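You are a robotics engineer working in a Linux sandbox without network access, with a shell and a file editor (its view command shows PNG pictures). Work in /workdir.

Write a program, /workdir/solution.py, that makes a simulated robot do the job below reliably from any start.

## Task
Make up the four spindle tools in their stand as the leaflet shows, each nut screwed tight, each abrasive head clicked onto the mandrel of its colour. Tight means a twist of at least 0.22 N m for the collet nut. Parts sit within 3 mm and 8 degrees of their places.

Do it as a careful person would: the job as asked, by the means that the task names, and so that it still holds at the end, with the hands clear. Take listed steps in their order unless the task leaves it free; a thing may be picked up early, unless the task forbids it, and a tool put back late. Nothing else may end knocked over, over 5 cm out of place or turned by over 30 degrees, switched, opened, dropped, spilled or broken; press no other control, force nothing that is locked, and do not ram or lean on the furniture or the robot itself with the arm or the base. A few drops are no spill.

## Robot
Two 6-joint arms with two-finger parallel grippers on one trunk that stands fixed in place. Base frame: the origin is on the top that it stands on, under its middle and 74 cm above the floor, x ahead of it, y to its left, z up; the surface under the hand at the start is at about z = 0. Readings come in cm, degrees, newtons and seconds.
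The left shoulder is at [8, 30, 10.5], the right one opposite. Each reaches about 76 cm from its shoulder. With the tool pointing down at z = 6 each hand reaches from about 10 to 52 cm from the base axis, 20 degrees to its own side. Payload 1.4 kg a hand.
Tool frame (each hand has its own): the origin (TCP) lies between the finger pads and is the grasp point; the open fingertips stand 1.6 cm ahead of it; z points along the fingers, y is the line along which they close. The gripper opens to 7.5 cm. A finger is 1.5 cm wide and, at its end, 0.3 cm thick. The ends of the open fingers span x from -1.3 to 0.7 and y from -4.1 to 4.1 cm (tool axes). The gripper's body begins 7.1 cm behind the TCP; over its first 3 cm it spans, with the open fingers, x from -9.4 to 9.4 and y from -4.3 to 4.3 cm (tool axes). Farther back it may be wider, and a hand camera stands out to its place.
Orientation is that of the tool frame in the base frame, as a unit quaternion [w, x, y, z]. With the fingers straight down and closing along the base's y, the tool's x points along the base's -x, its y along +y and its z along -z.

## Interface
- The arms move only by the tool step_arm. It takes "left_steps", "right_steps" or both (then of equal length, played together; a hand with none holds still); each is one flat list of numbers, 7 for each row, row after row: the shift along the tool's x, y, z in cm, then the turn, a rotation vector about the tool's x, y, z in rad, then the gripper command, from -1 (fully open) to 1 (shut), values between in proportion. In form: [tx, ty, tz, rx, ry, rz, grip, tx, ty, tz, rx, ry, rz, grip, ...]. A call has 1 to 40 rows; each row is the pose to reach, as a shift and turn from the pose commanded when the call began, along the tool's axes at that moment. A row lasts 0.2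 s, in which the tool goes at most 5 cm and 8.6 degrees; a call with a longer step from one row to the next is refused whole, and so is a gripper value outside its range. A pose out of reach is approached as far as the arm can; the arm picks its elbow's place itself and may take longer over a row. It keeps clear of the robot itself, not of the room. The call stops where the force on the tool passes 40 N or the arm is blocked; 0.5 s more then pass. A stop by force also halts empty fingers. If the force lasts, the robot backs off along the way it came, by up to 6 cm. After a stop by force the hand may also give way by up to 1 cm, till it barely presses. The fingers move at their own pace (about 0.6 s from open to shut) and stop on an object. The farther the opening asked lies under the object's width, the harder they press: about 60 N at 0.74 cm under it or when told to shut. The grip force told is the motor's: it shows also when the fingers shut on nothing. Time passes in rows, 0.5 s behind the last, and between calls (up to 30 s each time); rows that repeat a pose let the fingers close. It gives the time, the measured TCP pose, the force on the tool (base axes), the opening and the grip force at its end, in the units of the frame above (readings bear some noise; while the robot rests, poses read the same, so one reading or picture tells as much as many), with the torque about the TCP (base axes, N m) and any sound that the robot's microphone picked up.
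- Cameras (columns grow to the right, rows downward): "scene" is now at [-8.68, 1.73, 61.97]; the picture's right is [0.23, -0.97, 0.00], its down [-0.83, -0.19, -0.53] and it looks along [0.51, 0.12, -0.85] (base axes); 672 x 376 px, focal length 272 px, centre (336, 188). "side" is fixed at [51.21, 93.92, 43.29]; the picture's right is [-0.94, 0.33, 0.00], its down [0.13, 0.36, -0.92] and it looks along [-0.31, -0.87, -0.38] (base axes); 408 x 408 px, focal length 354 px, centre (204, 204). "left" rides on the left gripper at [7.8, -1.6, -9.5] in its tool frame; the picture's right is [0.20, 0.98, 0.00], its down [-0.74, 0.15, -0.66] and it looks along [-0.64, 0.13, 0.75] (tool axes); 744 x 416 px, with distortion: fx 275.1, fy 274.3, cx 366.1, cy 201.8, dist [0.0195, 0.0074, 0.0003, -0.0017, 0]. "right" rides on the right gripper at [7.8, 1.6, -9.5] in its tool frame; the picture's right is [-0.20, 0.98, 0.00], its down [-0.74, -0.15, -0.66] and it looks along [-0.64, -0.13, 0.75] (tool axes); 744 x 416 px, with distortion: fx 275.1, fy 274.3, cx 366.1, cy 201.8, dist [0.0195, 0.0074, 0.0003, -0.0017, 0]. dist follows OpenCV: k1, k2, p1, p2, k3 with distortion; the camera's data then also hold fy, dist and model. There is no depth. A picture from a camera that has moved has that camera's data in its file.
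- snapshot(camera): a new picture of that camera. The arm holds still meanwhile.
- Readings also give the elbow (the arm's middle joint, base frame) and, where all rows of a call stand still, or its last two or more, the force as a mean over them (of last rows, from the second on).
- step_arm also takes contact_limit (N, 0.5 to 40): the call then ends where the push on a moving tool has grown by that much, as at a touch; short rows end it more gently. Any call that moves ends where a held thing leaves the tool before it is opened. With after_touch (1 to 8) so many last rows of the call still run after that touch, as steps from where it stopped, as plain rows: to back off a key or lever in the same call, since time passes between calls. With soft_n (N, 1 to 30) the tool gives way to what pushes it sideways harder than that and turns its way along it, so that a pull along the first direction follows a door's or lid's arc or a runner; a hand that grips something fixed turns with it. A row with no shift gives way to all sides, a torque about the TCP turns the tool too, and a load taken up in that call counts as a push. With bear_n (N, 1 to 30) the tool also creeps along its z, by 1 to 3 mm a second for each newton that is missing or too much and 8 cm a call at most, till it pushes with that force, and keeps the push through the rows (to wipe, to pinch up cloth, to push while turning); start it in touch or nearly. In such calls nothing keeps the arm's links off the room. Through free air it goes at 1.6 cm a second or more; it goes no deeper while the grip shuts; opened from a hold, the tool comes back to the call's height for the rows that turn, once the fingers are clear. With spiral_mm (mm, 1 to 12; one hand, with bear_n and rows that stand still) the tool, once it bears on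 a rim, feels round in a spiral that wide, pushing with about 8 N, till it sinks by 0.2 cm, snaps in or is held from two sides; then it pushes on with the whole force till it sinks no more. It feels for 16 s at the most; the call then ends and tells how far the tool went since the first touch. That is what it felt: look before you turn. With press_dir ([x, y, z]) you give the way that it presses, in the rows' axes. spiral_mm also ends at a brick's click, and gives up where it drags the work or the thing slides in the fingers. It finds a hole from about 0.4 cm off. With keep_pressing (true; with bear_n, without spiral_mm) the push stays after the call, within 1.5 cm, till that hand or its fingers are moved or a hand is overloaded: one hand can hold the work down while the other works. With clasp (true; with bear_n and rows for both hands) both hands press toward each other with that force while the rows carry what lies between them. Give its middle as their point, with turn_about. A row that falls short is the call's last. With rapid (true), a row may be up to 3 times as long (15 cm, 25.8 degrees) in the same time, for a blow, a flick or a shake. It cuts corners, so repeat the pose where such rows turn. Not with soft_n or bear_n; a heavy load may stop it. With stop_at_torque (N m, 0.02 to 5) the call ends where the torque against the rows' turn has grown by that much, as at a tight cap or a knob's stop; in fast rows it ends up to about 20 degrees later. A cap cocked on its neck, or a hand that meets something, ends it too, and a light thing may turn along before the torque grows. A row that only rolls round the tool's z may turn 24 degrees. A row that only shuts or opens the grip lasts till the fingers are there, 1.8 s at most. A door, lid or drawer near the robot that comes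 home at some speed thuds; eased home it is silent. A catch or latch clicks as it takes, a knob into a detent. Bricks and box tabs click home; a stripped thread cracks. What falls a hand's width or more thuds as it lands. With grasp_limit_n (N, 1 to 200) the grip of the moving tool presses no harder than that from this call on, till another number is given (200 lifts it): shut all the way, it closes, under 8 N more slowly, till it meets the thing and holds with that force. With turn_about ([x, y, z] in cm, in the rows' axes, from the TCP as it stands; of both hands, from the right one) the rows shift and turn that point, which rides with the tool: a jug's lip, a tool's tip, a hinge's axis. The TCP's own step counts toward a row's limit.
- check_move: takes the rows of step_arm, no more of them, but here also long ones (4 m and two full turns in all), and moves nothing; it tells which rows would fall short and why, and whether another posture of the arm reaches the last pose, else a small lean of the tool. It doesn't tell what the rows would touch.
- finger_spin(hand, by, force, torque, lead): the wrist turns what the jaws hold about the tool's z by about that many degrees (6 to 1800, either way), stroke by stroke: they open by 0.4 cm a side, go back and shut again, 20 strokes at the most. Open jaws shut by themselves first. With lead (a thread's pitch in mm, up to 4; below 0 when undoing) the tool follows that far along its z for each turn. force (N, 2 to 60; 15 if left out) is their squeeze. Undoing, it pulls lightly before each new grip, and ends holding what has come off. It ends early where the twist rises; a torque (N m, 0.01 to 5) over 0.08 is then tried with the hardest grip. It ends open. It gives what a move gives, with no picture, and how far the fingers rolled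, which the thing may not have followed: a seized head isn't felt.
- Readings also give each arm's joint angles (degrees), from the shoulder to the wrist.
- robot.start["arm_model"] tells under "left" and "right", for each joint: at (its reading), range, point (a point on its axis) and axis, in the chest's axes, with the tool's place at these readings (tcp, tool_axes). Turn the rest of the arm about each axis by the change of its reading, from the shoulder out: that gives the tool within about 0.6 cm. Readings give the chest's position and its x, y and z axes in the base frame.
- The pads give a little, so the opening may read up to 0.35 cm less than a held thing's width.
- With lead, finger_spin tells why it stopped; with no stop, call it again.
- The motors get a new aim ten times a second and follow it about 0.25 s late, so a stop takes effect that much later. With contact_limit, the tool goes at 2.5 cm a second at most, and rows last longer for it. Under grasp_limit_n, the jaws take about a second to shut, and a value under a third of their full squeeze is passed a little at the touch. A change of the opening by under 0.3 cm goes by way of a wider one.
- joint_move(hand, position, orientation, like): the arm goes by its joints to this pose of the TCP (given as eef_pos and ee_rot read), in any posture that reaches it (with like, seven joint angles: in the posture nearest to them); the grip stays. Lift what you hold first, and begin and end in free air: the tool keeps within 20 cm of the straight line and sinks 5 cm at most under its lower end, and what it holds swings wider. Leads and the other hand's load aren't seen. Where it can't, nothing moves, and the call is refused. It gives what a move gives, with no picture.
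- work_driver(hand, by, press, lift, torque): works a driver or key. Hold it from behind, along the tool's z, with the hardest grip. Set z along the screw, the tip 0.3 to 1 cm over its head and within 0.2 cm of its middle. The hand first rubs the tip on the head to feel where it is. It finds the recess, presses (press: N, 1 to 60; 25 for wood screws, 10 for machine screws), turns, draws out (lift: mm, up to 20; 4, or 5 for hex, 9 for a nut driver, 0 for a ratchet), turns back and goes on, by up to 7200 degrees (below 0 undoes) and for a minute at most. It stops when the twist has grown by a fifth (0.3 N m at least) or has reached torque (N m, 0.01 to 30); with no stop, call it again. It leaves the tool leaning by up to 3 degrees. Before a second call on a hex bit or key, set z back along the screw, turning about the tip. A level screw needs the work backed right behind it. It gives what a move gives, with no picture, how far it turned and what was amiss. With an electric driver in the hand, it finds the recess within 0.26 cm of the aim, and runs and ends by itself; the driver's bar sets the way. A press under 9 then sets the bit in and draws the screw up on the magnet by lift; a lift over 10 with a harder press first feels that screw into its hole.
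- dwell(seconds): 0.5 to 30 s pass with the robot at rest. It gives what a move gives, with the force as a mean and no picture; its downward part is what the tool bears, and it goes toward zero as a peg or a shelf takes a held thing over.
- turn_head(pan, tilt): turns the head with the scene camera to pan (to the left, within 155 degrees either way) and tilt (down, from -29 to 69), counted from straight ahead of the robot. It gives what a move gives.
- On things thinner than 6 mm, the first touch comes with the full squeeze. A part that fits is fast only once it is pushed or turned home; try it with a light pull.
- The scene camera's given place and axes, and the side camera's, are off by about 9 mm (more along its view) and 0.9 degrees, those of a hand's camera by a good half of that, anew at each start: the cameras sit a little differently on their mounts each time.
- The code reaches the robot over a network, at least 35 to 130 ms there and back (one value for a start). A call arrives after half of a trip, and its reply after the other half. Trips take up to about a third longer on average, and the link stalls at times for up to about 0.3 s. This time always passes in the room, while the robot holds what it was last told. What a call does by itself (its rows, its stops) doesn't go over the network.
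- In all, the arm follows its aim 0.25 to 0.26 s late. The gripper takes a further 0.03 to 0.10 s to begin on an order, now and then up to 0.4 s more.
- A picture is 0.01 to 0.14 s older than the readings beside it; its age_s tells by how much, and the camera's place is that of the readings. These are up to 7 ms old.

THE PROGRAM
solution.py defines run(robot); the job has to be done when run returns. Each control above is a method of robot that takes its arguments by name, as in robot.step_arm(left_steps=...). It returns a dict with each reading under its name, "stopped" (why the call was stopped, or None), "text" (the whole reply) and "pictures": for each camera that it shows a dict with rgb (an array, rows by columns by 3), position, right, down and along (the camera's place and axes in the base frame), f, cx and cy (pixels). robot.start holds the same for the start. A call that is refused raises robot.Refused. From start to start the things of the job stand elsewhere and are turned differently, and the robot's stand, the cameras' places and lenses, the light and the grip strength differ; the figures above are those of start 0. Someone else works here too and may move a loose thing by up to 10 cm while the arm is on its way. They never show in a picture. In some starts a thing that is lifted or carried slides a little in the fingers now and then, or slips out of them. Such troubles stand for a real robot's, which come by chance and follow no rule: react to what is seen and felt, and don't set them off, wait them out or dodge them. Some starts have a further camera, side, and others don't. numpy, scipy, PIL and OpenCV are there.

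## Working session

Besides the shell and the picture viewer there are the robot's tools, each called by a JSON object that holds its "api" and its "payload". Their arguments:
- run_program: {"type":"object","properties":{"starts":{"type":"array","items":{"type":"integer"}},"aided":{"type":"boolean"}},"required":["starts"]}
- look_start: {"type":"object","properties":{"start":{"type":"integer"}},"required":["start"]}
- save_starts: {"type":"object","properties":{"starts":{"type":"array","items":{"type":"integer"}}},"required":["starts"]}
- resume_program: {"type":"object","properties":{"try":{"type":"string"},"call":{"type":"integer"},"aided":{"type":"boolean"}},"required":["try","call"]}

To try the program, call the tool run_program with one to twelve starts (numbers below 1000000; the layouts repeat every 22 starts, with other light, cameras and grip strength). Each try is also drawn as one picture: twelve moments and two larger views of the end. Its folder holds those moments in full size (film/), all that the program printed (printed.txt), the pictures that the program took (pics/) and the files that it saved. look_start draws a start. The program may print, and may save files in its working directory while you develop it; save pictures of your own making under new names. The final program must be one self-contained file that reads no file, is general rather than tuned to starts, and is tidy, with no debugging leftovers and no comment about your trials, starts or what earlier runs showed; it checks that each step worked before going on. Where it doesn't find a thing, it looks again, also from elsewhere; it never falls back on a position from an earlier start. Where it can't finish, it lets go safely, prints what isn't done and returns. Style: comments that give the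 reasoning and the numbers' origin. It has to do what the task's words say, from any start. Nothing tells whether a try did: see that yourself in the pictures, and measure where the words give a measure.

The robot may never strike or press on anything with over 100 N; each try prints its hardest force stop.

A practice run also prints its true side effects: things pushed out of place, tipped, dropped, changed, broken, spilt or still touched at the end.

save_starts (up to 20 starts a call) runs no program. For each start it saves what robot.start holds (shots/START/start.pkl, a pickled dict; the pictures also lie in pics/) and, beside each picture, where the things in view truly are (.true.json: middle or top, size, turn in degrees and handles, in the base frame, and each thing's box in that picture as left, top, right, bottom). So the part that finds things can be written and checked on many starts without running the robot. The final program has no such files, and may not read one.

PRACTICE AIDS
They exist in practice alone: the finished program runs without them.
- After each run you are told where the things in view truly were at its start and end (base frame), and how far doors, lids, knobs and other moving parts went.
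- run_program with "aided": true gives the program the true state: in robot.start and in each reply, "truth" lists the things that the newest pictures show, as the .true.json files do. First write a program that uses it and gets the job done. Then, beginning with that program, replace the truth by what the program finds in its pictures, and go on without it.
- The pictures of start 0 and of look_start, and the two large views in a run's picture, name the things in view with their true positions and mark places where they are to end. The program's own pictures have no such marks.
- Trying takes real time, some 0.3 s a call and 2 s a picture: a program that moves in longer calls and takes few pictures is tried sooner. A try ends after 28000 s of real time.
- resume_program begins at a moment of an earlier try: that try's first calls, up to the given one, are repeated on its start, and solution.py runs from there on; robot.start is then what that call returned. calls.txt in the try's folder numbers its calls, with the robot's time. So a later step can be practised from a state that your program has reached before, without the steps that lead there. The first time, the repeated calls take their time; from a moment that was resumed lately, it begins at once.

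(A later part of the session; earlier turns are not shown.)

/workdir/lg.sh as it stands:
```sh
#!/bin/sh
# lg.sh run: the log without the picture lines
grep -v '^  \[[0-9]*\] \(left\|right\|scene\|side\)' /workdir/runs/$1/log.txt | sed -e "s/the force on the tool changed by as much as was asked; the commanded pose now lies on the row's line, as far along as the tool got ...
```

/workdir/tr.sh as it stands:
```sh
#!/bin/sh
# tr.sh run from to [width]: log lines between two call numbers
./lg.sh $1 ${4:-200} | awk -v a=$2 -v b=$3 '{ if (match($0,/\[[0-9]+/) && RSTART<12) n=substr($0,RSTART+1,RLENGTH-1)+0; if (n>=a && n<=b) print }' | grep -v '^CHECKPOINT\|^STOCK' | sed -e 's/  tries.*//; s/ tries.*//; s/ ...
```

{"api": "run_program", "payload": {"starts": [23,25,27,31,32,33,34,36]}}

```text
start 23: the program ran to its end; ended at 1703 s after 860 calls; force stops 0; side effects: none; picture: runs/029_start23/film.png
truly, at the start (base frame, cm): collet chuck middle [22.0, -21.7, 4.8], turned -40.0 degrees; spring collet middle [56.9, 1.0, 1.7], turned 47.0 degrees; router bit middle [32.5, -59.3, 4.9], turned -90.0 degrees; collet chuck middle [44.6, -19.7, 4.8], turned -56.0 degrees; spring collet middle [33.2, -8.7, 1.1], turned -61.0 degrees; red mandrel middle [32.5, -50.3, 4.6], turned -90.0 degrees; collet chuck middle [51.0, 3.7, 4.8], turned 70.0 degrees; spring collet middle [28.5, 14.5, 1.7], turned -48.0 degrees; blue mandrel middle [32.5, -63.8, 4.6], turned -90.0 degrees; collet chuck middle [37.5, 20.9, 4.8], turned 13.0 degrees; spring collet middle [17.1, -9.3, 1.7], turned 154.0 degrees; yellow mandrel middle [32.5, -54.8, 4.6], turned -90.0 degrees; collet nut middle [7.1, -58.1, 1.2], turned 55.0 degrees; collet nut middle [28.5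, -72.1, 1.2], turned -135.0 degrees; flap wheel middle [41.3, -28.8, 1.9], turned -174.0 degrees; collet nut middle [15.1, -49.5, 1.2], turned -116.0 degrees
truly, at the end (base frame, cm): collet chuck middle [33.0, -38.3, 6.2], turned -93.0 degrees; router bit middle [33.1, -16.7, 12.1], turned -18.0 degrees; collet chuck middle [33.0, -31.0, 6.2], turned -93.0 degrees; red mandrel middle [33.0, -23.9, 11.8], turned -21.0 degrees; collet chuck middle [33.0, -23.9, 6.2], turned 87.0 degrees; spring collet middle [33.0, -16.6, 10.5], turned -82.0 degrees; blue mandrel middle [33.0, -31.1, 11.8], turned -45.0 degrees; collet chuck middle [33.0, -16.6, 6.2], turned -93.0 degrees; yellow mandrel middle [33.0, -38.3, 11.8], turned -64.0 degrees; collet nut middle [33.0, -31.0, 11.3], turned 139.0 degrees; collet nut middle [33.0, -23.9, 11.3], turned 7.0 degrees; flap wheel middle [32.9, -23.9, 16.7], turned -70.0 degrees; collet nut middle [33.0, -38.3, 11.3], turned 62.0 degrees; felt bob middle [32.9, -31.1, 17.3], turned -121.0 degrees; collet nut middle [33.0, -16.6, 11.3], turned -55.0 degrees; disc pad middle [33.1, -38.3, 16.3], turned -15.0 degrees
parts [4, 5, 5, 5] tight 4
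calls 860 cpu=234 rss=386 4 troubles ['365:the nut slipped out of the fingers', '365:lose nut', '473:the nut slipped out of the fingers', '473:lose nut']

start 25: the program ran to its end; ended at 1550 s after 760 calls; force stops 0; side effects: none; picture: runs/029_start25/film.png
truly, at the start (base frame, cm): collet chuck middle [18.3, 35.9, 2.3], turned 89.0 degrees; spring collet middle [39.3, 27.4, 1.7], turned 107.0 degrees; router bit middle [32.5, -19.3, 4.9], turned -90.0 degrees; collet chuck middle [13.5, 42.1, 4.8], turned -66.0 degrees; spring collet middle [40.2, 52.0, 1.7], turned 134.0 degrees; red mandrel middle [32.5, -10.3, 4.6], turned -90.0 degrees; collet chuck middle [24.1, 22.5, 4.8], turned 7.0 degrees; spring collet middle [14.6, 52.1, 1.7], turned -147.0 degrees; blue mandrel middle [32.5, -23.8, 4.6], turned -90.0 degrees; collet chuck middle [42.7, 21.5, 4.8], turned 61.0 degrees; spring collet middle [13.4, 7.2, 1.7], turned 147.0 degrees; yellow mandrel middle [32.5, -14.8, 4.6], turned -90.0 degrees; collet nut middle [54.8, -15.0, 1.2], turned -178.0 degrees; collet nut middle [43.6, -3.6, 1.2], turned 95.0 degrees; flap wheel middle [45.2, 13.4, 1.9], turned 72.0 degrees; collet nut middle [40.7, -36.9, 1.2], turned 9.0 degrees
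truly, at the end (base frame, cm): collet chuck middle [33.0, 16.1, 6.2], turned 87.0 degrees; spring collet middle [33.0, 9.0, 10.5], turned 68.0 degrees; router bit middle [33.0, 23.3, 12.1], turned -117.0 degrees; collet chuck middle [33.0, 23.3, 6.2], turned -93.0 degrees; spring collet middle [33.0, 16.1, 10.5], turned 77.0 degrees; red mandrel middle [33.0, 16.1, 11.8], turned -65.0 degrees; collet chuck middle [33.0, 9.0, 6.2], turned -93.0 degrees; spring collet middle [33.0, 23.3, 10.5], turned 123.0 degrees; blue mandrel middle [33.0, 8.9, 11.8], turned -24.0 degrees; collet chuck middle [33.0, 1.8, 6.2], turned 87.0 degrees; spring collet middle [33.0, 1.8, 10.5], turned -147.0 degrees; yellow mandrel middle [33.0, 1.7, 11.8], turned -74.0 degrees; collet nut middle [33.0, 9.0, 11.3], turned -113.0 degrees; collet nut middle [33.0, 23.3, 11.3], turned 61.0 degrees; flap wheel middle [33.0, 16.2, 16.7], turned 109.0 degrees; collet nut middle [33.0, 1.8, 11.3], turned 89.0 degrees
parts [4, 5, 5, 5] tight 4
calls 760 cpu=188 rss=390 0 troubles []

start 27: the program ran to its end; ended at 1436 s after 756 calls; force stops 0; side effects: none; picture: runs/029_start27/film.png
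truly, at the start (base frame, cm): collet chuck middle [49.2, -10.0, 4.8], turned 168.0 degrees; spring collet middle [50.8, 19.7, 1.7], turned -100.0 degrees; router bit middle [32.5, -49.3, 4.9], turned -90.0 degrees; collet chuck middle [20.8, -13.6, 4.8], turned -139.0 degrees; spring collet middle [39.6, -1.2, 1.7], turned 167.0 degrees; red mandrel middle [32.5, -40.3, 4.6], turned -90.0 degrees; collet chuck middle [30.3, 27.9, 1.9], turned 173.0 degrees; spring collet middle [12.8, 1.3, 1.7], turned 107.0 degrees; blue mandrel middle [32.5, -53.8, 4.6], turned -90.0 degrees; collet chuck middle [39.8, -10.7, 4.8], turned 90.0 degrees; spring collet middle [24.2, 16.0, 2.5], turned -28.0 degrees; yellow mandrel middle [32.5, -44.8, 4.6], turned -90.0 degrees; collet nut middle [21.3, -5.3, 1.2], turned 174.0 degrees; collet nut middle [7.0, -53.0, 1.2], turned -142.0 degrees; flap wheel middle [39.2, -17.5, 1.9], turned -69.0 degrees; collet nut middle [51.7, -49.0, 1.2], turned 32.0 degrees
truly, at the end (base frame, cm): collet chuck middle [33.0, -13.9, 6.2], turned 87.0 degrees; spring collet middle [33.0, -6.7, 10.5], turned -143.0 degrees; router bit middle [33.0, -6.7, 12.1], turned -10.0 degrees; collet chuck middle [33.0, -28.2, 6.2], turned 88.0 degrees; spring collet middle [33.1, -28.2, 10.5], turned 144.0 degrees; red mandrel middle [33.1, -13.8, 11.8], turned -42.0 degrees; collet chuck middle [33.0, -6.7, 6.2], turned 87.0 degrees; spring collet middle [33.0, -21.1, 10.5], turned 31.0 degrees; blue mandrel middle [33.0, -21.1, 11.8], turned -34.0 degrees; collet chuck middle [33.0, -21.1, 6.2], turned 87.0 degrees; yellow mandrel middle [33.0, -28.2, 11.8], turned -64.0 degrees; collet nut middle [33.0, -6.7, 11.3], turned 151.0 degrees; collet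 nut middle [33.0, -28.2, 11.3], turned -162.0 degrees; flap wheel middle [33.0, -13.9, 16.7], turned -49.0 degrees; collet nut middle [33.0, -21.1, 11.3], turned 62.0 degrees; felt bob middle [32.9, -21.1, 17.3], turned 41.0 degrees
parts [4, 5, 5, 5] tight 4
calls 756 cpu=173 rss=358 3 troubles ['495:lose disc pad', '595:the nut slipped out of the fingers', '595:lose nut']

start 31: the program ran to its end; ended at 1815 s after 854 calls; force stops 0; side effects: none; picture: runs/029_start31/film.png
truly, at the start (base frame, cm): collet chuck middle [20.6, 14.1, 4.8], turned 157.0 degrees; spring collet middle [41.9, 24.4, 1.7], turned 46.0 degrees; router bit middle [27.5, -19.3, 4.9], turned -90.0 degrees; collet chuck middle [36.0, 63.6, 2.2], turned -51.0 degrees; spring collet middle [10.0, 52.6, 1.7], turned 107.0 degrees; red mandrel middle [27.5, -10.3, 4.6], turned -90.0 degrees; collet chuck middle [22.3, 47.3, 4.8], turned 145.0 degrees; spring collet middle [41.4, 41.9, 1.7], turned 103.0 degrees; blue mandrel middle [27.5, -23.8, 4.6], turned -90.0 degrees; collet chuck middle [22.0, 51.9, 1.9], turned 29.0 degrees; spring collet middle [35.9, 8.0, 1.7], turned 64.0 degrees; yellow mandrel middle [27.5, -14.8, 4.6], turned -90.0 degrees; collet nut middle [21.1, -30.3, 1.2], turned -77.0 degrees; collet nut middle [42.5, -12.3, 1.2], turned -46.0 degrees; flap wheel middle [16.8, -0.8, 1.9], turned 127.0 degrees; collet nut middle [36.7, 1.0, 1.2], turned 103.0 degrees
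truly, at the end (base frame, cm): collet chuck middle [28.0, 1.8, 6.2], turned 87.0 degrees; spring collet middle [27.9, 8.9, 10.5], turned 34.0 degrees; router bit middle [28.0, 23.2, 12.1], turned -3.0 degrees; collet chuck middle [28.0, 8.8, 6.2], turned 87.0 degrees; red mandrel middle [28.0, 16.1, 11.8], turned -64.0 degrees; collet chuck middle [28.0, 23.3, 6.2], turned 87.0 degrees; spring collet middle [28.0, 16.1, 10.5], turned 65.0 degrees; blue mandrel middle [27.9, 8.9, 11.8], turned -37.0 degrees; collet chuck middle [28.0, 16.1, 6.2], turned -93.0 degrees; yellow mandrel middle [28.0, 1.7, 11.8], turned -78.0 degrees; collet nut middle [28.0, 1.8, 11.3], turned 11.0 degrees; collet nut middle [28.0, 16.1, 11.3], turned -66.0 degrees; flap wheel middle [27.9, 16.2, 16.7], turned 166.0 degrees; collet nut middle [28.0, 23.3, 11.3], turned 51.0 degrees; felt bob middle [27.9, 8.9, 17.3], turned 13.0 degrees; collet nut middle [28.0, 8.8, 11.3], turned 111.0 degrees
parts [4, 5, 5, 5] tight 4
calls 854 cpu=243 rss=382 8 troubles ['74:lose chuck', '139:the chuck slipped out of the fingers', '139:lose chuck', '151:lose chuck', '151:the chuck is not where it was']

start 32: the program ran to its end; ended at 1510 s after 778 calls; force stops 0; side effects: none; picture: runs/029_start32/film.png
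truly, at the start (base frame, cm): collet chuck middle [26.0, 21.7, 4.8], turned -31.0 degrees; spring collet middle [38.6, 23.7, 1.7], turned 2.0 degrees; router bit middle [32.5, -19.3, 4.9], turned -90.0 degrees; collet chuck middle [48.0, 19.1, 4.8], turned -126.0 degrees; spring collet middle [37.1, 54.9, 1.7], turned -96.0 degrees; red mandrel middle [32.5, -10.3, 4.6], turned -90.0 degrees; collet chuck middle [26.9, 54.0, 4.8], turned -149.0 degrees; spring collet middle [12.9, 34.4, 1.7], turned -112.0 degrees; blue mandrel middle [32.5, -23.8, 4.6], turned -90.0 degrees; collet chuck middle [41.7, 9.9, 4.8], turned 140.0 degrees; spring collet middle [53.2, 44.4, 1.7], turned -94.0 degrees; yellow mandrel middle [32.5, -14.8, 4.6], turned -90.0 degrees; collet nut middle [53.8, -19.1, 1.2], turned 95.0 degrees; collet nut middle [17.4, 12.6, 1.2], turned -39.0 degrees; flap wheel middle [41.5, -2.6, 1.9], turned -55.0 degrees; collet nut middle [28.4, -35.2, 1.2], turned 159.0 degrees
truly, at the end (base frame, cm): collet chuck middle [33.0, 16.1, 6.2], turned -93.0 degrees; spring collet middle [33.0, 1.8, 10.5], turned -55.0 degrees; router bit middle [33.0, 23.3, 12.1], turned -71.0 degrees; collet chuck middle [33.0, 8.9, 6.2], turned -93.0 degrees; spring collet middle [33.0, 23.3, 10.5], turned -148.0 degrees; red mandrel middle [33.0, 16.1, 11.8], turned -63.0 degrees; collet chuck middle [33.0, 23.3, 6.2], turned 87.0 degrees; spring collet middle [33.0, 8.9, 10.5], turned -113.0 degrees; blue mandrel middle [33.0, 8.9, 11.8], turned 16.0 degrees; collet chuck middle [33.0, 1.8, 6.2], turned 87.0 degrees; spring collet middle [33.0, 16.1, 10.5], turned -144.0 degrees; yellow mandrel middle [33.0, 1.7, 11.8], turned -70.0 degrees; collet nut middle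 [33.0, 8.9, 11.3], turned 155.0 degrees; collet nut middle [33.0, 23.3, 11.3], turned 30.0 degrees; flap wheel middle [32.9, 16.2, 16.7], turned -85.0 degrees; collet nut middle [33.0, 1.8, 11.3], turned -100.0 degrees
parts [4, 5, 5, 5] tight 4
calls 778 cpu=165 rss=385 1 troubles ['539:lose disc pad']

start 33: the program ran to its end; ended at 1544 s after 739 calls; force stops 0; side effects: none; picture: runs/029_start33/film.png
truly, at the start (base frame, cm): collet chuck middle [11.2, 7.0, 4.8], turned -113.0 degrees; spring collet middle [39.5, -5.3, 1.7], turned 136.0 degrees; router bit middle [32.5, -39.3, 4.9], turned -90.0 degrees; collet chuck middle [13.3, 22.4, 4.8], turned -21.0 degrees; spring collet middle [18.1, -1.4, 1.7], turned -74.0 degrees; red mandrel middle [32.5, -30.3, 4.6], turned -90.0 degrees; collet chuck middle [48.9, 1.4, 4.8], turned 78.0 degrees; spring collet middle [27.2, 11.9, 1.7], turned 147.0 degrees; blue mandrel middle [32.5, -43.8, 4.6], turned -90.0 degrees; collet chuck middle [48.7, 14.8, 4.8], turned -105.0 degrees; spring collet middle [48.6, -4.8, 1.7], turned -59.0 degrees; yellow mandrel middle [32.5, -34.8, 4.6], turned -90.0 degrees; collet nut middle [40.7, -15.3, 1.2], turned -25.0 degrees; collet nut middle [20.0, -30.9, 1.2], turned 167.0 degrees; flap wheel middle [15.1, -19.4, 1.9], turned 105.0 degrees; collet nut middle [49.5, -26.1, 1.2], turned -119.0 degrees
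truly, at the end (base frame, cm): collet chuck middle [33.0, -11.0, 6.2], turned -93.0 degrees; spring collet middle [33.0, -18.2, 10.5], turned 142.0 degrees; router bit middle [33.0, 3.4, 12.1], turned -22.0 degrees; collet chuck middle [33.0, 3.4, 6.2], turned -93.0 degrees; spring collet middle [33.0, -4.0, 10.5], turned -108.0 degrees; red mandrel middle [33.1, -3.9, 11.8], turned -51.0 degrees; collet chuck middle [33.0, -18.2, 6.2], turned 87.0 degrees; spring collet middle [33.1, 3.4, 10.5], turned 172.0 degrees; blue mandrel middle [33.0, -11.0, 11.8], turned -25.0 degrees; collet chuck middle [33.0, -3.9, 6.2], turned -93.0 degrees; spring collet middle [33.0, -11.0, 10.5], turned -66.0 degrees; yellow mandrel middle [33.0, -18.2, 11.8], turned -36.0 degrees; collet nut middle [33.0, 3.4, 11.3], turned -3.0 degrees; collet nut middle [33.0, -11.0, 11.3], turned -109.0 degrees; flap wheel middle [33.0, -4.0, 16.7], turned 141.0 degrees; collet nut middle [33.0, -3.9, 11.3], turned -74.0 degrees
parts [4, 5, 5, 5] tight 4
calls 739 cpu=154 rss=332 2 troubles ['161:lose collet', '161:the collet is not where it was']

start 34: the program ran to its end; ended at 1537 s after 795 calls; force stops 0; side effects: none; picture: runs/029_start34/film.png
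truly, at the start (base frame, cm): collet chuck middle [35.8, 41.1, 5.0], turned 41.0 degrees; spring collet middle [28.0, 43.0, 1.1], turned 38.0 degrees; router bit middle [32.5, -9.3, 4.9], turned -90.0 degrees; collet chuck middle [8.3, 46.5, 4.8], turned -62.0 degrees; spring collet middle [12.1, 18.7, 1.7], turned -91.0 degrees; red mandrel middle [32.5, -0.3, 4.6], turned -90.0 degrees; collet chuck middle [36.2, 62.6, 4.8], turned -33.0 degrees; spring collet middle [52.3, 38.1, 1.7], turned -129.0 degrees; blue mandrel middle [32.5, -13.8, 4.6], turned -90.0 degrees; collet chuck middle [47.7, 13.2, 4.8], turned 55.0 degrees; spring collet middle [13.3, 55.8, 1.7], turned 100.0 degrees; yellow mandrel middle [32.5, -4.8, 4.6], turned -90.0 degrees; collet nut middle [40.3, 25.4, 1.2], turned 65.0 degrees; collet nut middle [22.3, 24.2, 1.2], turned 114.0 degrees; flap wheel middle [45.6, -12.1, 2.2], turned 92.0 degrees; collet nut middle [17.4, 12.5, 1.2], turned -23.0 degrees
truly, at the end (base frame, cm): collet chuck middle [33.0, 19.0, 6.2], turned -93.0 degrees; spring collet middle [33.0, 26.1, 10.5], turned -37.0 degrees; router bit middle [33.1, 33.3, 12.1], turned -30.0 degrees; collet chuck middle [33.0, 26.1, 6.2], turned -93.0 degrees; spring collet middle [33.0, 11.7, 10.5], turned -95.0 degrees; red mandrel middle [33.0, 26.1, 11.8], turned -64.0 degrees; collet chuck middle [33.0, 33.4, 6.2], turned -93.0 degrees; spring collet middle [33.0, 19.0, 10.5], turned -159.0 degrees; blue mandrel middle [33.0, 19.0, 11.8], turned -72.0 degrees; collet chuck middle [33.0, 11.7, 6.2], turned 87.0 degrees; spring collet middle [33.0, 33.3, 10.5], turned 28.0 degrees; yellow mandrel middle [33.0, 11.7, 11.8], turned -78.0 degrees; collet nut middle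 [33.0, 33.4, 11.3], turned 44.0 degrees; collet nut middle [33.0, 26.1, 11.3], turned 47.0 degrees; flap wheel middle [33.0, 26.1, 16.7], turned -82.0 degrees; collet nut middle [33.0, 19.0, 11.3], turned 42.0 degrees
parts [4, 5, 5, 5] tight 4
calls 795 cpu=190 rss=379 0 troubles []

start 36: the program ran to its end; ended at 1590 s after 812 calls; force stops 0; side effects: none; picture: runs/029_start36/film.png
truly, at the start (base frame, cm): collet chuck middle [33.4, 2.8, 4.8], turned -93.0 degrees; spring collet middle [7.2, 7.9, 1.7], turned -167.0 degrees; router bit middle [27.5, -34.3, 4.9], turned -90.0 degrees; collet chuck middle [44.7, 4.1, 4.8], turned 124.0 degrees; spring collet middle [21.4, 37.6, 1.7], turned -66.0 degrees; red mandrel middle [27.5, -25.3, 4.6], turned -90.0 degrees; collet chuck middle [15.4, 40.8, 4.8], turned 81.0 degrees; spring collet middle [-1.4, 19.8, 1.7], turned 94.0 degrees; blue mandrel middle [27.5, -38.8, 4.6], turned -90.0 degrees; collet chuck middle [33.8, 37.4, 4.8], turned 88.0 degrees; spring collet middle [5.7, 13.0, 1.7], turned -46.0 degrees; yellow mandrel middle [27.5, -29.8, 4.6], turned -90.0 degrees; collet nut middle [14.0, -24.2, 1.2], turned 88.0 degrees; collet nut middle [43.3, -16.7, 1.2], turned 69.0 degrees; flap wheel middle [33.7, -24.7, 2.7], turned -25.0 degrees; collet nut middle [30.8, -50.1, 1.2], turned -72.0 degrees
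truly, at the end (base frame, cm): collet chuck middle [28.0, -13.2, 6.2], turned -93.0 degrees; spring collet middle [28.0, -13.3, 10.5], turned 117.0 degrees; router bit middle [28.0, 8.3, 12.1], turned -48.0 degrees; collet chuck middle [28.0, -6.0, 6.2], turned 87.0 degrees; red mandrel middle [28.1, 1.2, 11.8], turned -68.0 degrees; collet chuck middle [28.0, 8.4, 6.2], turned -93.0 degrees; spring collet middle [28.0, 1.2, 10.5], turned 161.0 degrees; blue mandrel middle [28.0, -6.1, 11.8], turned -43.0 degrees; collet chuck middle [28.0, 1.1, 6.2], turned 87.0 degrees; spring collet middle [28.0, -6.1, 10.5], turned -108.0 degrees; yellow mandrel middle [28.0, -13.3, 11.8], turned -85.0 degrees; collet nut middle [28.0, 1.1, 11.3], turned 107.0 degrees; collet nut middle [28.0, 8.4, 11.3], turned 80.0 degrees; flap wheel middle [28.0, 1.1, 16.7], turned 17.0 degrees; collet nut middle [28.0, -13.2, 11.3], turned -17.0 degrees; felt bob middle [27.9, -6.1, 17.3], turned -21.0 degrees
parts [4, 5, 5, 5] tight 4
calls 812 cpu=191 rss=387 0 troubles []
```

View /workdir/runs/029_start23/film.png

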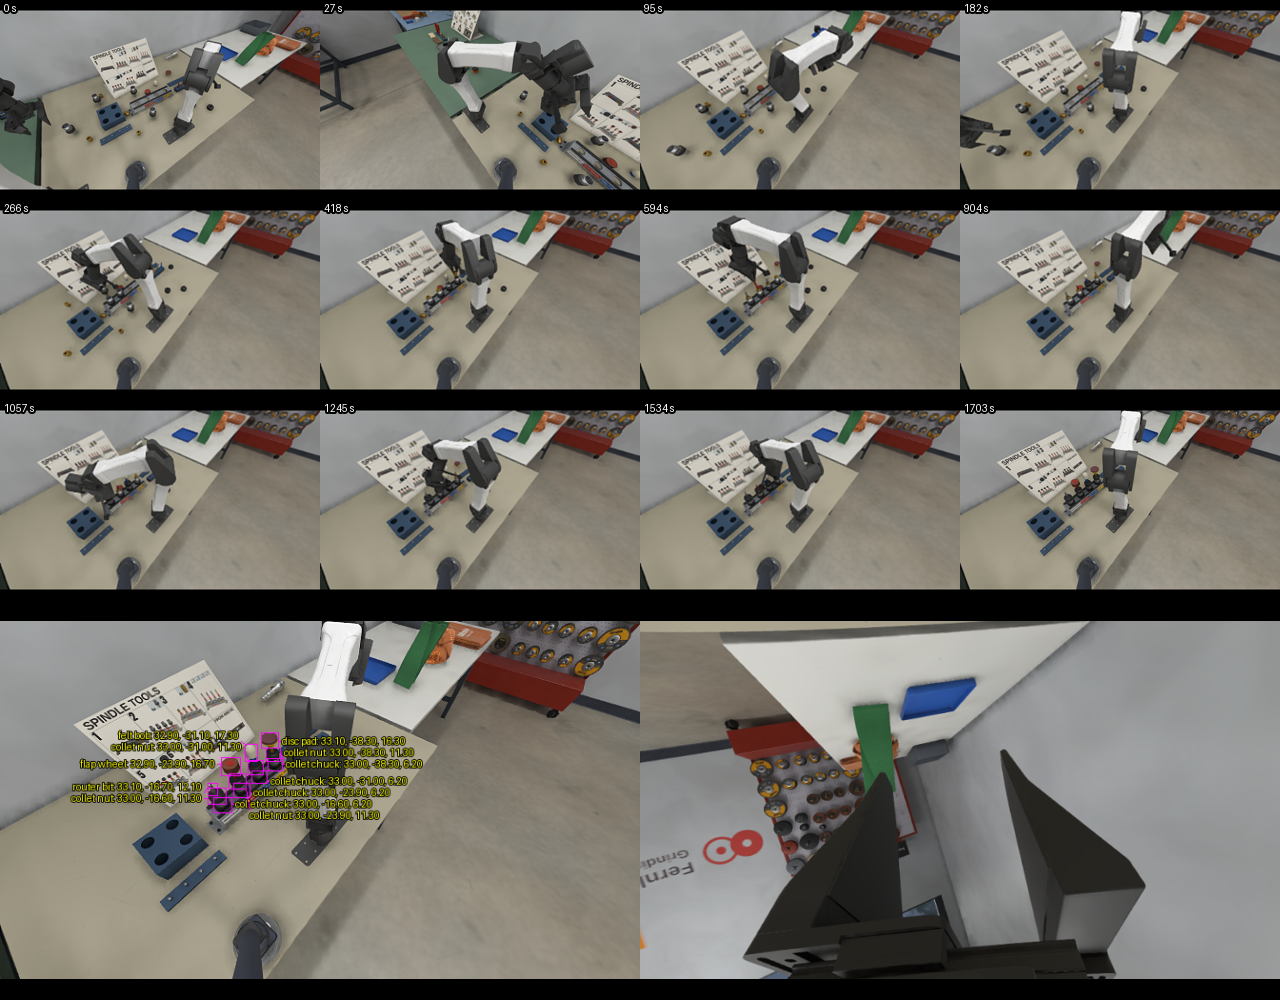

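```bash
cd /workdir; cp -r src tmp/src_029; ./tr.sh 029_start23 350 385; echo ......; ./tr.sh 029_start23 462 490; ls runs/029_start23 | grep -v '^o0\|ck$'; cat runs/029_start23/printed.txt
```

```text
[352 t660] see yellow mandrel H (1.40,-0.01,6.14) t164.3 y138.5 share 0.86 -> (32.87,-38.28,12.82) t0.2 y20.6
  [353] step_arm {'contact_limit': 9} stopped in row 11 (right hand): TOUCH ["stopped in row 11 (right hand): TOUCH"]
[353 t664] press from (32.87,-38.23,7.79) t0.4 y20.7 w0.86 F[0.4, -1.0, 1.2] T[0.09, -0.02, 0.04]
[354 t666] pressed (8, None) (32.88,-38.22,7.70) t0.1 y20.8 w0.86 F[-1.4, -0.1, 9.5] T[0.16, 0.09, -0.01]
[354 t666] INSERT yellow mandrel True (32.88,-38.22,7.70) t0.1 y20.8 seat (32.86,-38.26,7.62) t0.0 y0.0 w0.86 F[-1.4, -0.1, 9.5] T[0.16, 0.09, -0.01]
[357 t669] see yellow mandrel (32.84,-38.28,7.66) t0.3 y20.8 share 0.94
[357 t669] SEATED yellow mandrel True [-0.02 -0.02  0.  ] tilt 0.3
[357 t669] leg nut (13.67,-38.91,-0.00) t0.0 y-37.0 right lean-12 cost 4.3 
[357 t669] leg nut (14.96,-49.39,-0.00) t0.1 y-73.0 right lean16 cost 2.3 
[359 t675] see nut (14.95,-49.38,-0.00) t0.0 y-73.0 share 0.93
[361 t676] see nut (14.94,-49.39,-0.01) t0.1 y-73.0 share 0.88
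[364 t681] took (0.25,0.00,1.98) t163.6 y139.1 w4.11 F[-0.4, -2.0, 0.9] T[0.09, -0.09, 0.01]
  [365] step_arm {} stopped in row 3 (right hand): the held thing left the tool; the commanded pose is now the measured one ['stopped in row 3 (right hand): the held thing left the tool; the commanded
TROUBLE [365] the nut slipped out of the fingers
[365 t683] LOSE nut (14.79,-49.66,3.19) t0.2 y-73.3
[365 t683] RESTOCK {'nut': 1} ['(14.79,-49.66,3.19) t0.2 y-73.3']
  search nut 1s (16,-50,1.8) t180 g186 m2.9 s0.90 | (16,-50,1.9) t90 g156 m2.7 s0.32 | (16,-48,2.1) t107 g127 m2.1 s0.35
[373 t694] stock taken; missing {}
[373 t694] leg nut (13.65,-38.96,-0.01) t0.1 y-37.0 right lean-12 cost 4.4 
[373 t694] leg nut (15.53,-49.92,1.84) t179.6 y77.3 left lean-136 cost inf 
[373 t694] leg nut (6.89,-57.96,-0.01) t0.1 y101.4 right lean16 cost 2.3 
[375 t698] see nut (6.80,-57.97,-0.01) t0.1 y101.4 share 0.9
[377 t700] see nut (6.65,-58.04,-0.01) t0.1 y101.4 share 0.87
[380 t704] took (0.22,-0.00,1.96) t164.1 y-31.1 w4.06 F[-1.3, 3.5, 3.7] T[-0.07, -0.12, 0.04]
[382 t706] see nut H (0.22,-0.01,1.96) t163.9 y-31.1 share 0.89 -> (6.67,-57.89,2.94) t0.7 y101.3
[384 t712] see nut H (0.18,-0.01,1.96) t163.9 y-31.1 share 0.96 -> (32.77,-31.15,16.95) t0.6 y-150.2
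......
[462 t875] see nut (32.98,-31.00,10.17) t0.2 y-0.4 share 0.88
[462 t875] TIGHT [-0.07  0.    8.76]
[462 t875] leg nut (13.65,-38.96,-0.01) t0.1 y-37.0 right lean-12 cost 4.3 
[462 t875] leg nut (15.53,-49.92,1.84) t179.6 y77.3 left lean-136 cost inf 
[462 t875] leg nut (28.30,-72.20,-0.01) t0.3 y-109.2 right lean20 cost 2.4 
[464 t881] see nut (28.12,-72.25,-0.01) t0.2 y-109.2 share 0.97
[466 t882] see nut (28.29,-72.18,-0.01) t0.2 y-109.2 share 0.91
[470 t888] took (0.33,-0.00,1.97) t159.6 y-158.8 w4.03 F[2.0, -3.8, 3.8] T[0.19, -0.12, 0.04]
[472 t889] see nut H (0.37,-0.01,1.94) t159.6 y-158.8 share 0.93 -> (28.20,-71.88,2.55) t1.0 y-109.1
  [473] step_arm {} stopped in row 7 (right hand): the held thing left the tool; the commanded pose is now the measured one ['stopped in row 7 (right hand): the held thing left the tool; the commanded
TROUBLE [473] the nut slipped out of the fingers
[473 t892] LOSE nut (30.20,-68.31,12.42) t10.8 y-102.6
[473 t892] RESTOCK {'nut': 1} ['(30.20,-68.31,12.42) t10.8 y-102.6']
  search nut 1s (38,-74,2.3) t179 g156 m2.7 s0.92 | (38,-74,0.0) t0 g167 m3.0 s0.67 | (38,-72,2.3) t98 g131 m2.3 s0.41 | (38,-72,2.2) t97 g131 m2.3 s0.41 | (38,-74,1.8) t90 g129 m2.2 s0.35 | (38,-75,2
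[481 t907] stock taken; missing {}
[481 t907] leg nut (13.65,-38.96,-0.01) t0.1 y-37.0 right lean-12 cost 4.3 
[481 t907] leg nut (15.50,-49.94,1.79) t179.8 y77.2 left lean-136 cost inf 
[481 t907] leg nut (37.98,-73.65,2.26) t179.2 y-78.4 left lean-136 cost inf 
[481 t907] leg nut (13.65,-38.96,-0.01) t0.1 y-37.0 right lean-12 cost 4.3 
[483 t912] see nut (13.64,-38.92,-0.01) t0.1 y-37.0 share 1.0
[485 t915] see nut (13.57,-38.88,-0.01) t0.0 y-37.0 share 0.95
[490 t920] took (-0.32,0.00,1.95) t167.9 y-138.9 w4.08 F[-2.2, -1.0, 0.7] T[-0.01, -0.02, 0.03]
calls.pkl
calls.txt
film
film.png
log.txt
pics
printed.txt
solution.py
parts [4, 5, 5, 5] tight 4
calls 860 cpu=234 rss=386 4 troubles ['365:the nut slipped out of the fingers', '365:lose nut', '473:the nut slipped out of the fingers', '473:lose nut']
```

```bash
cd /workdir; grep -h 'TROUBLE\|LOSE' runs/029_start31/log.txt | cut -c1-150; ./tr.sh 029_start31 60 200 230 | grep -v 'see chuck H' | head -90
```

```text
[74 t178] LOSE chuck (22.36,47.38,-0.00) t0.1 y54.4
TROUBLE [139] the chuck slipped out of the fingers
[139 t304] LOSE chuck (35.94,56.75,11.72) t66.9 y170.6
[151 t328] LOSE chuck (41.21,71.36,0.66) t72.8 y161.6
TROUBLE [151] the chuck is not where it was
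TROUBLE [207] the left arm would have met the robot
TROUBLE [217] the fingers met something on the way to the chuck
TROUBLE [613] no free path for the left arm
[63 t128] stock taken; missing {}
[63 t128] survey cpu 55
[63 t128] leg chuck (33.87,59.57,0.86) t73.4 y136.5 left lean-136 cost inf 
[63 t128] leg chuck (24.29,47.76,1.15) t79.8 y29.9 left lean52 cost 3.9 
[65 t162] see chuck (24.36,47.91,0.89) t78.0 y131.9 share 0.9
[65 t162] leg chuck (24.36,47.91,0.89) t78.0 y131.9 left lean52 cost 2.8 
[67 t167] see chuck (24.35,47.93,0.84) t77.2 y135.5 share 0.88
[72 t176] took (6.48,0.00,5.51) t128.1 y149.7 w3.04 F[0.2, 3.1, -0.1] T[0.01, -0.1, 0.01]
[74 t178] LOSE chuck (22.36,47.38,-0.00) t0.1 y54.4
  search chuck 0s 
[74 t178] stock taken; missing {'chuck': 1}
  [85] step_arm {'contact_limit': 9} stopped in row 12 (left hand): TOUCH ["stopped in row 12 (left hand): TOUCH"]
[85 t199] press from (28.10,16.26,1.71) t0.5 y0.1 w3.04 F[-2.2, 1.9, -2.0] T[0.09, -0.01, 0.08]
[86 t202] pressed (8, None) (28.09,16.27,1.57) t0.3 y0.2 w3.04 F[-6.2, 2.8, 3.6] T[0.11, -0.09, 0.12]
[86 t202] press from (28.09,16.27,1.57) t0.3 y0.2 w3.04 F[-6.2, 2.8, 3.6] T[0.11, -0.09, 0.12]
[87 t204] pressed (8, None) (28.09,16.29,1.43) t0.4 y0.4 w3.04 F[-8.1, 0.6, 4.5] T[0.15, -0.16, 0.26]
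[87 t204] INSERT chuck True (28.09,16.29,1.43) t0.4 y0.4 seat (28.05,16.12,1.35) t0.0 y-0.1 w3.04 F[-8.1, 0.6, 4.5] T[0.15, -0.16, 0.26]
[90 t208] see chuck (28.03,16.16,1.37) t0.5 y0.6 share 0.9
[90 t208] SEATED chuck True [-0.02  0.06  0.02] tilt 0.5
[90 t208] RESTOCK {'chuck': 1} ['(22.36,47.38,-0.00) t0.1 y54.4']
  search chuck 1s (23,46,1.2) t77 g344 m3.0 s0.81 | (23,46,1.6) t79 g306 m2.7 s0.77 | (22,35,3.1) t98 g298 m2.7 s0.50 | (23,35,2.8) t100 g284 m2.4 s0.41 | (23,43,0.6) t52 g89 m0.9 s0.24 | (24,43,0.5) t56 g86 m0.9 s0.24
[98 t223] stock taken; missing {}
[98 t223] leg chuck (33.97,59.56,0.82) t72.8 y134.1 left lean-136 cost inf 
[98 t223] leg chuck (23.14,45.87,1.23) t76.9 y-125.0 left lean-136 cost inf 
[98 t223] leg chuck (20.65,14.18,-0.00) t0.0 y-114.3 right lean28 cost 1.2 
[101 t241] see chuck (20.62,14.23,-0.00) t0.1 y-113.5 share 0.86
[103 t244] see chuck (20.63,14.27,-0.01) t0.1 y-113.5 share 0.88
[108 t252] took (4.00,0.00,7.83) t151.8 y33.5 w3.16 F[0.3, 1.6, 0.4] T[-0.04, 0.02, 0.0]
[123 t272] INSERT chuck True (27.95,1.88,1.36) t0.3 y179.9 seat (28.01,1.76,1.35) t0.0 y-0.1 w3.16 F[1.4, 2.8, 1.1] T[-0.02, 0.06, 0.0]
[126 t276] see chuck (28.05,1.82,1.33) t0.2 y179.9 share 0.94
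[126 t276] SEATED chuck True [ 0.04  0.07 -0.02] tilt 0.2
[126 t276] leg chuck (33.92,59.59,0.82) t72.8 y134.2 left lean-136 cost inf 
[126 t276] leg chuck (23.20,45.82,1.16) t76.6 y-126.1 left lean-136 cost inf 
[126 t276] leg chuck (33.92,59.59,0.82) t72.8 y134.2 left lean84 cost 7.9 RELAY
[129 t289] see chuck (33.81,59.56,1.00) t74.2 y168.9 share 0.88
[129 t289] leg chuck (33.81,59.56,1.00) t74.2 y168.9 left lean84 cost 6.6 
[131 t292] see chuck (33.89,59.50,0.96) t74.0 y167.1 share 0.87
[136 t300] took (8.25,-0.00,1.36) t95.6 y75.4 w3.16 F[2.6, 6.3, 0.5] T[0.01, 0.07, 0.03]
  [139] step_arm {} stopped in row 8 (left hand): the held thing left the tool; the commanded pose is now the measured one ['stopped in row 8 (left hand): the held thing left the tool; the commanded pose is now the measured one']
TROUBLE [139] the chuck slipped out of the fingers
[139 t304] LOSE chuck (35.94,56.75,11.72) t66.9 y170.6
[139 t304] RESTOCK {'chuck': 1} ['(35.94,56.75,11.72) t66.9 y170.6']
  search chuck 1s (41,71,0.7) t73 g255 m3.4 s0.80 | (39,61,2.8) t98 g226 m2.9 s0.49 | (39,61,3.2) t101 g207 m2.6 s0.47 | (40,70,1.4) t71 g128 m1.6 s0.51 | (36,62,7.7) t136 g123 m2.3 s0.42 | (36,62,7.8) t137 g104 m2.0 s0.40
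[146 t316] stock taken; missing {}
[146 t316] leg chuck (41.19,71.29,0.72) t72.7 y142.5 left lean36 cost 2.0 
[148 t323] see chuck (41.20,71.36,0.66) t72.8 y161.6 share 0.96
[148 t323] leg chuck (41.20,71.36,0.66) t72.8 y161.6 left lean44 cost 1.8 
[151 t328] see chuck (41.21,71.36,0.66) t72.8 y161.6 share 0.32
[151 t328] LOSE chuck (41.21,71.36,0.66) t72.8 y161.6
  search chuck 1s (43,71,1.9) t89 g98 m3.2 s0.42 | (42,60,1.6) t89 g91 m3.2 s0.36 | (42,72,2.1) t96 g73 m2.7 s0.39 | (41,71,0.7) t77 g30 m1.1 s0.28 | (46,62,1.8) t90 g69 m2.2 s0.13 | (40,66,10.4) t175 g19 m0.6 s0.19
[151 t328] stock taken; missing {'chuck': 1}
TROUBLE [151] the chuck is not where it was
[151 t328] RESTOCK {'chuck': 1} ['(41.21,71.36,0.66) t72.8 y161.6']
  search chuck 1s (44,71,1.7) t91 g299 m3.4 s0.73 | (44,70,2.1) t88 g232 m2.7 s0.44 | (42,60,2.7) t99 g210 m2.5 s0.45 | (42,60,2.7) t96 g155 m2.0 s0.32 | (43,66,9.4) t162 g108 m1.2 s0.28
[158 t349] stock taken; missing {}
[158 t349] leg chuck (44.22,70.52,1.67) t90.8 y6.2 left lean-136 cost inf 
[158 t349] leg chuck (23.19,45.83,1.16) t76.6 y-126.1 left lean-136 cost inf 
[158 t349] leg chuck (44.22,70.52,1.67) t90.8 y6.2 left lean-44 cost 7.9 RELAY
[161 t356] see chuck (44.10,70.41,1.86) t89.4 y-43.6 share 0.95
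[166 t364] took (-5.89,0.00,6.43) t136.1 y-0.3 w3.16 F[0.3, -0.8, 1.0] T[-0.01, -0.01, -0.03]
[170 t383] SET DOWN (21.00,6.56,0.00) t0.0 y0.0
[175 t389] leg chuck (23.19,45.83,1.16) t76.6 y-126.0 left lean-136 cost inf 
[175 t389] leg chuck (21.00,6.56,0.00) t0.0 y-0.4 left lean24 cost 1.1 
[177 t397] see chuck (21.31,6.40,-0.00) t0.1 y-1.6 share 0.92
[179 t400] see chuck (21.32,6.39,-0.00) t0.1 y-2.2 share 0.92
[183 t408] took (3.21,-0.00,8.07) t155.9 y127.2 w3.08 F[1.5, -3.6, 4.5] T[0.13, 0.05, 0.03]
  [198] step_arm {'contact_limit': 9} stopped in row 11 (left hand): TOUCH ["stopped in row 11 (left hand): TOUCH"]
[198 t425] INSERT chuck True (28.04,8.99,1.33) t0.4 y0.1 seat (28.02,8.97,1.35) t0.0 y-0.1 w3.08 F[-0.4, -1.0, -1.2] T[0.02, 0.02, 0.02]
```

```bash
cd /workdir; ./tr.sh 029_start31 200 275 330 | grep -v 'see chuck H' | head -60; ./tr.sh 029_start31 605 620 250; python mont.py 2>&1 | tail -3; cat mont.py; ls runs/029_start31/o00{6,7}* runs/029_start31/o01{4,5}*
```

```text
[201 t429] see chuck (28.04,8.90,1.40) t0.5 y-0.5 share 0.94
[201 t429] SEATED chuck True [ 0.02 -0.08  0.05] tilt 0.5
[201 t429] leg chuck (23.19,45.83,1.16) t76.6 y-126.0 left lean-136 cost inf 
[201 t429] leg chuck (23.19,45.83,1.16) t76.6 y-126.0 left lean32 cost 14.4 ASKEW 51 w6.2
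[203 t442] see chuck (23.01,45.91,1.32) t76.8 y-6.2 share 0.86
[203 t442] leg chuck (23.01,45.91,1.32) t76.8 y-6.2 left lean32 cost 14.0 ASKEW 52 w6.4
[206 t454] see chuck (23.03,45.89,1.23) t76.9 y-6.0 share 0.93
  [207] step_arm {'contact_limit': 18} None ["left hand out of reach, approached as far as the arm can: row 4 (row 4: the arm would meet the robot's body; short by 0.7 cm and 0.0 degrees)"]
TROUBLE [207] the left arm would have met the robot
[208 t458] leg chuck (23.03,45.89,1.23) t76.9 y-6.0 left lean-136 cost inf 
[208 t458] leg chuck (23.03,45.89,1.23) t76.9 y-6.0 left lean-86 cost 15.0 ASKEW 1 w3.2
[210 t472] see chuck (23.08,45.80,1.21) t76.2 y-6.3 share 0.9
[213 t477] see chuck (23.16,45.87,1.14) t76.2 y163.4 share 0.9
[213 t477] leg chuck (23.16,45.87,1.14) t76.2 y163.4 left lean-83 cost 15.0 ASKEW 0 w3.2
[216 t488] see chuck (23.14,45.86,1.11) t76.1 y163.7 share 0.88
  [217] step_arm {'contact_limit': 18} stopped in row 8 (left hand): TOUCH ["stopped in row 8 (left hand): TOUCH"]
TROUBLE [217] the fingers met something on the way to the chuck
[218 t494] leg chuck (23.14,45.86,1.11) t76.1 y163.7 left lean-136 cost inf 
[218 t494] leg chuck (23.14,45.86,1.11) t76.1 y163.7 left lean-51 cost 16.6 ASKEW 9 w3.2
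[220 t504] see chuck (22.62,45.58,1.39) t82.7 y-179.0 share 0.77
[220 t504] leg chuck (22.62,45.58,1.39) t82.7 y-179.0 left lean-78 cost 15.2 ASKEW 6 w2.2
[223 t514] see chuck (22.50,45.58,1.94) t87.0 y-178.3 share 0.81
[227 t521] took (-1.69,0.22,1.61) t102.2 y89.2 w2.57 F[2.3, -2.5, -0.1] T[0.08, 0.06, 0.06]
[230 t538] SET DOWN (33.46,35.94,7.47) t90.0 y30.0
[235 t545] leg chuck (33.46,35.94,7.47) t90.0 y30.0 left lean56 cost 3.2 
[238 t555] see chuck (34.10,35.80,7.44) t89.1 y-158.8 share 0.89
[238 t555] leg chuck (34.10,35.80,7.44) t89.1 y-158.8 left lean52 cost 3.3 
[240 t558] see chuck (34.13,35.77,7.40) t89.1 y-158.7 share 0.91
[245 t565] took (6.47,-0.00,5.57) t127.7 y117.1 w3.12 F[1.2, 2.5, 0.2] T[-0.11, -0.02, 0.03]
  [254] step_arm {'contact_limit': 9} stopped in row 12 (left hand): TOUCH ["stopped in row 12 (left hand): TOUCH"]
[254 t584] press from (27.91,23.52,1.58) t0.7 y0.1 w3.08 F[0.0, -1.4, -7.3] T[-0.02, -0.01, 0.07]
[255 t586] pressed (8, None) (28.08,23.20,1.34) t0.5 y0.1 w3.08 F[-2.8, 1.0, -1.4] T[-0.1, -0.11, 0.06]
[255 t586] INSERT chuck True (28.08,23.20,1.34) t0.5 y0.1 seat (28.04,23.38,1.35) t0.0 y-0.0 w3.08 F[-2.8, 1.0, -1.4] T[-0.1, -0.11, 0.06]
[258 t590] see chuck (28.02,23.35,1.38) t0.5 y0.4 share 0.95
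[258 t590] SEATED chuck True [-0.02 -0.04  0.03] tilt 0.5
[258 t590] leg collet (9.92,52.74,-0.01) t0.0 y-17.9 left lean16 cost 1.6 
[260 t597] see collet (9.98,52.80,-0.00) t0.0 y-17.9 share 0.97
[262 t599] see collet (9.95,52.79,-0.00) t0.0 y-17.9 share 0.94
[266 t604] took (0.61,-0.00,3.70) t164.0 y-80.6 w2.26 F[0.6, 2.0, -0.2] T[-0.01, 0.04, -0.03]
[268 t605] see collet H (0.62,-0.00,3.64) t163.8 y-80.6 share 0.95 -> (10.07,52.78,3.18) t0.3 y-17.8
[270 t612] see collet H (0.64,-0.00,3.62) t163.7 y-80.6 share 0.97 -> (28.06,23.32,12.61) t0.4 y-119.6
[273 t614] see collet H (0.65,-0.01,3.61) t163.6 y-80.6 share 0.98 -> (28.07,23.30,11.69) t0.1 y-119.8
  [274] step_arm {'contact_limit': 9} stopped in row 6 (left hand): TOUCH ["stopped in row 6 (left hand): TOUCH"]
[274 t617] INSERT collet True (28.07,23.29,9.25) t0.2 y-119.9 seat (28.08,23.32,8.81) t0.0 y0.0 w2.26 F[-2.2, 1.0, -0.2] T[-0.05, -0.04, 0.0]
[605 t1264]   twist False (27.56,16.55,12.03) t145.7 y142.2 w4.1 F[-1.2, -2.3, 3.8] T[0.07, -0.09, 0.34]
[606 t1265]   twist False (27.57,16.52,12.02) t146.0 y138.8 w4.1 F[-1.3, -1.8, 1.6] T[-0.15, -0.12, 0.49]
[607 t1266]   twist False (27.60,16.56,12.01) t146.0 y135.3 w4.1 F[-5.4, -2.7, 3.1] T[0.12, -0.22, 0.7]
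[611 t1270] see nut (28.00,16.20,10.22) t0.2 y-1.5 share 0.87
[611 t1270] TIGHT [-0.03  0.    8.83]
[611 t1270] leg nut (2.58,-15.43,-0.00) t0.0 y53.1 left lean32 cost 2.9 
[613 t1275] see nut (2.59,-15.32,-0.00) t0.0 y53.1 share 0.83
TROUBLE [613] no free path for the left arm
[613 t1275] leg nut (2.59,-15.32,-0.00) t0.0 y53.1 left lean36 cost 3.2 
[615 t1281] see nut (2.53,-15.32,-0.00) t0.0 y53.1 share 0.91
[618 t1286] see nut (2.44,-15.39,-0.00) t0.0 y53.1 share 0.9
    out=sys.argv[1]; cols=int(sys.argv[2]); s=float(sys.argv[3])
        ~~~~~~~~^^^
IndexError: list index out of range
import sys,cv2,numpy as np
def mont(ims,cols,out,labels=None):
    h=max(i.shape[0] for i in ims); w=max(i.shape[1] for i in ims)
    rows=(len(ims)+cols-1)//cols
    M=np.zeros((rows*h,cols*w,3),np.uint8)
    for k,i in enumerate(ims):
        r,c=divmod(k,cols); M[r*h:r*h+i.shape[0],c*w:c*w+i.shape[1]]=i
        if labels: cv2.putText(M,str(labels[k]),(c*w+5,r*h+20),0,0.6,(0,255,0),2)
    cv2.imwrite(out,M)
if __name__=='__main__':
    out=sys.argv[1]; cols=int(sys.argv[2]); s=float(sys.argv[3])
    mont([cv2.resize(cv2.imread(f),None,fx=s,fy=s,interpolation=cv2.INTER_CUBIC if s>1 else cv2.INTER_AREA) for f in sys.argv[4:]],cols,out,[f.split('/')[-1] for f in sys.argv[4:]])
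runs/029_start31/o0061_right.jpg
runs/029_start31/o0063_side.jpg
runs/029_start31/o0065_left.jpg
runs/029_start31/o0067_left.jpg
runs/029_start31/o0074_left.jpg
runs/029_start31/o0076_left.jpg
runs/029_start31/o0141_left.jpg
runs/029_start31/o0143_left.jpg
runs/029_start31/o0145_left.jpg
runs/029_start31/o0148_left.jpg
runs/029_start31/o0151_left.jpg
runs/029_start31/o0153_left.jpg
runs/029_start31/o0155_left.jpg
runs/029_start31/o0157_left.jpg
```

```bash
cd /workdir; R=runs/029_start31; python mont.py tmp/m.png 3 0.6 $R/o0065_left.jpg $R/o0067_left.jpg $R/o0074_left.jpg $R/o0148_left.jpg $R/o0151_left.jpg $R/o0161_left.jpg $R/o0206_left.jpg $R/o0216_left.jpg $R/o0223_left.jpg
```

```text
(no output)
```

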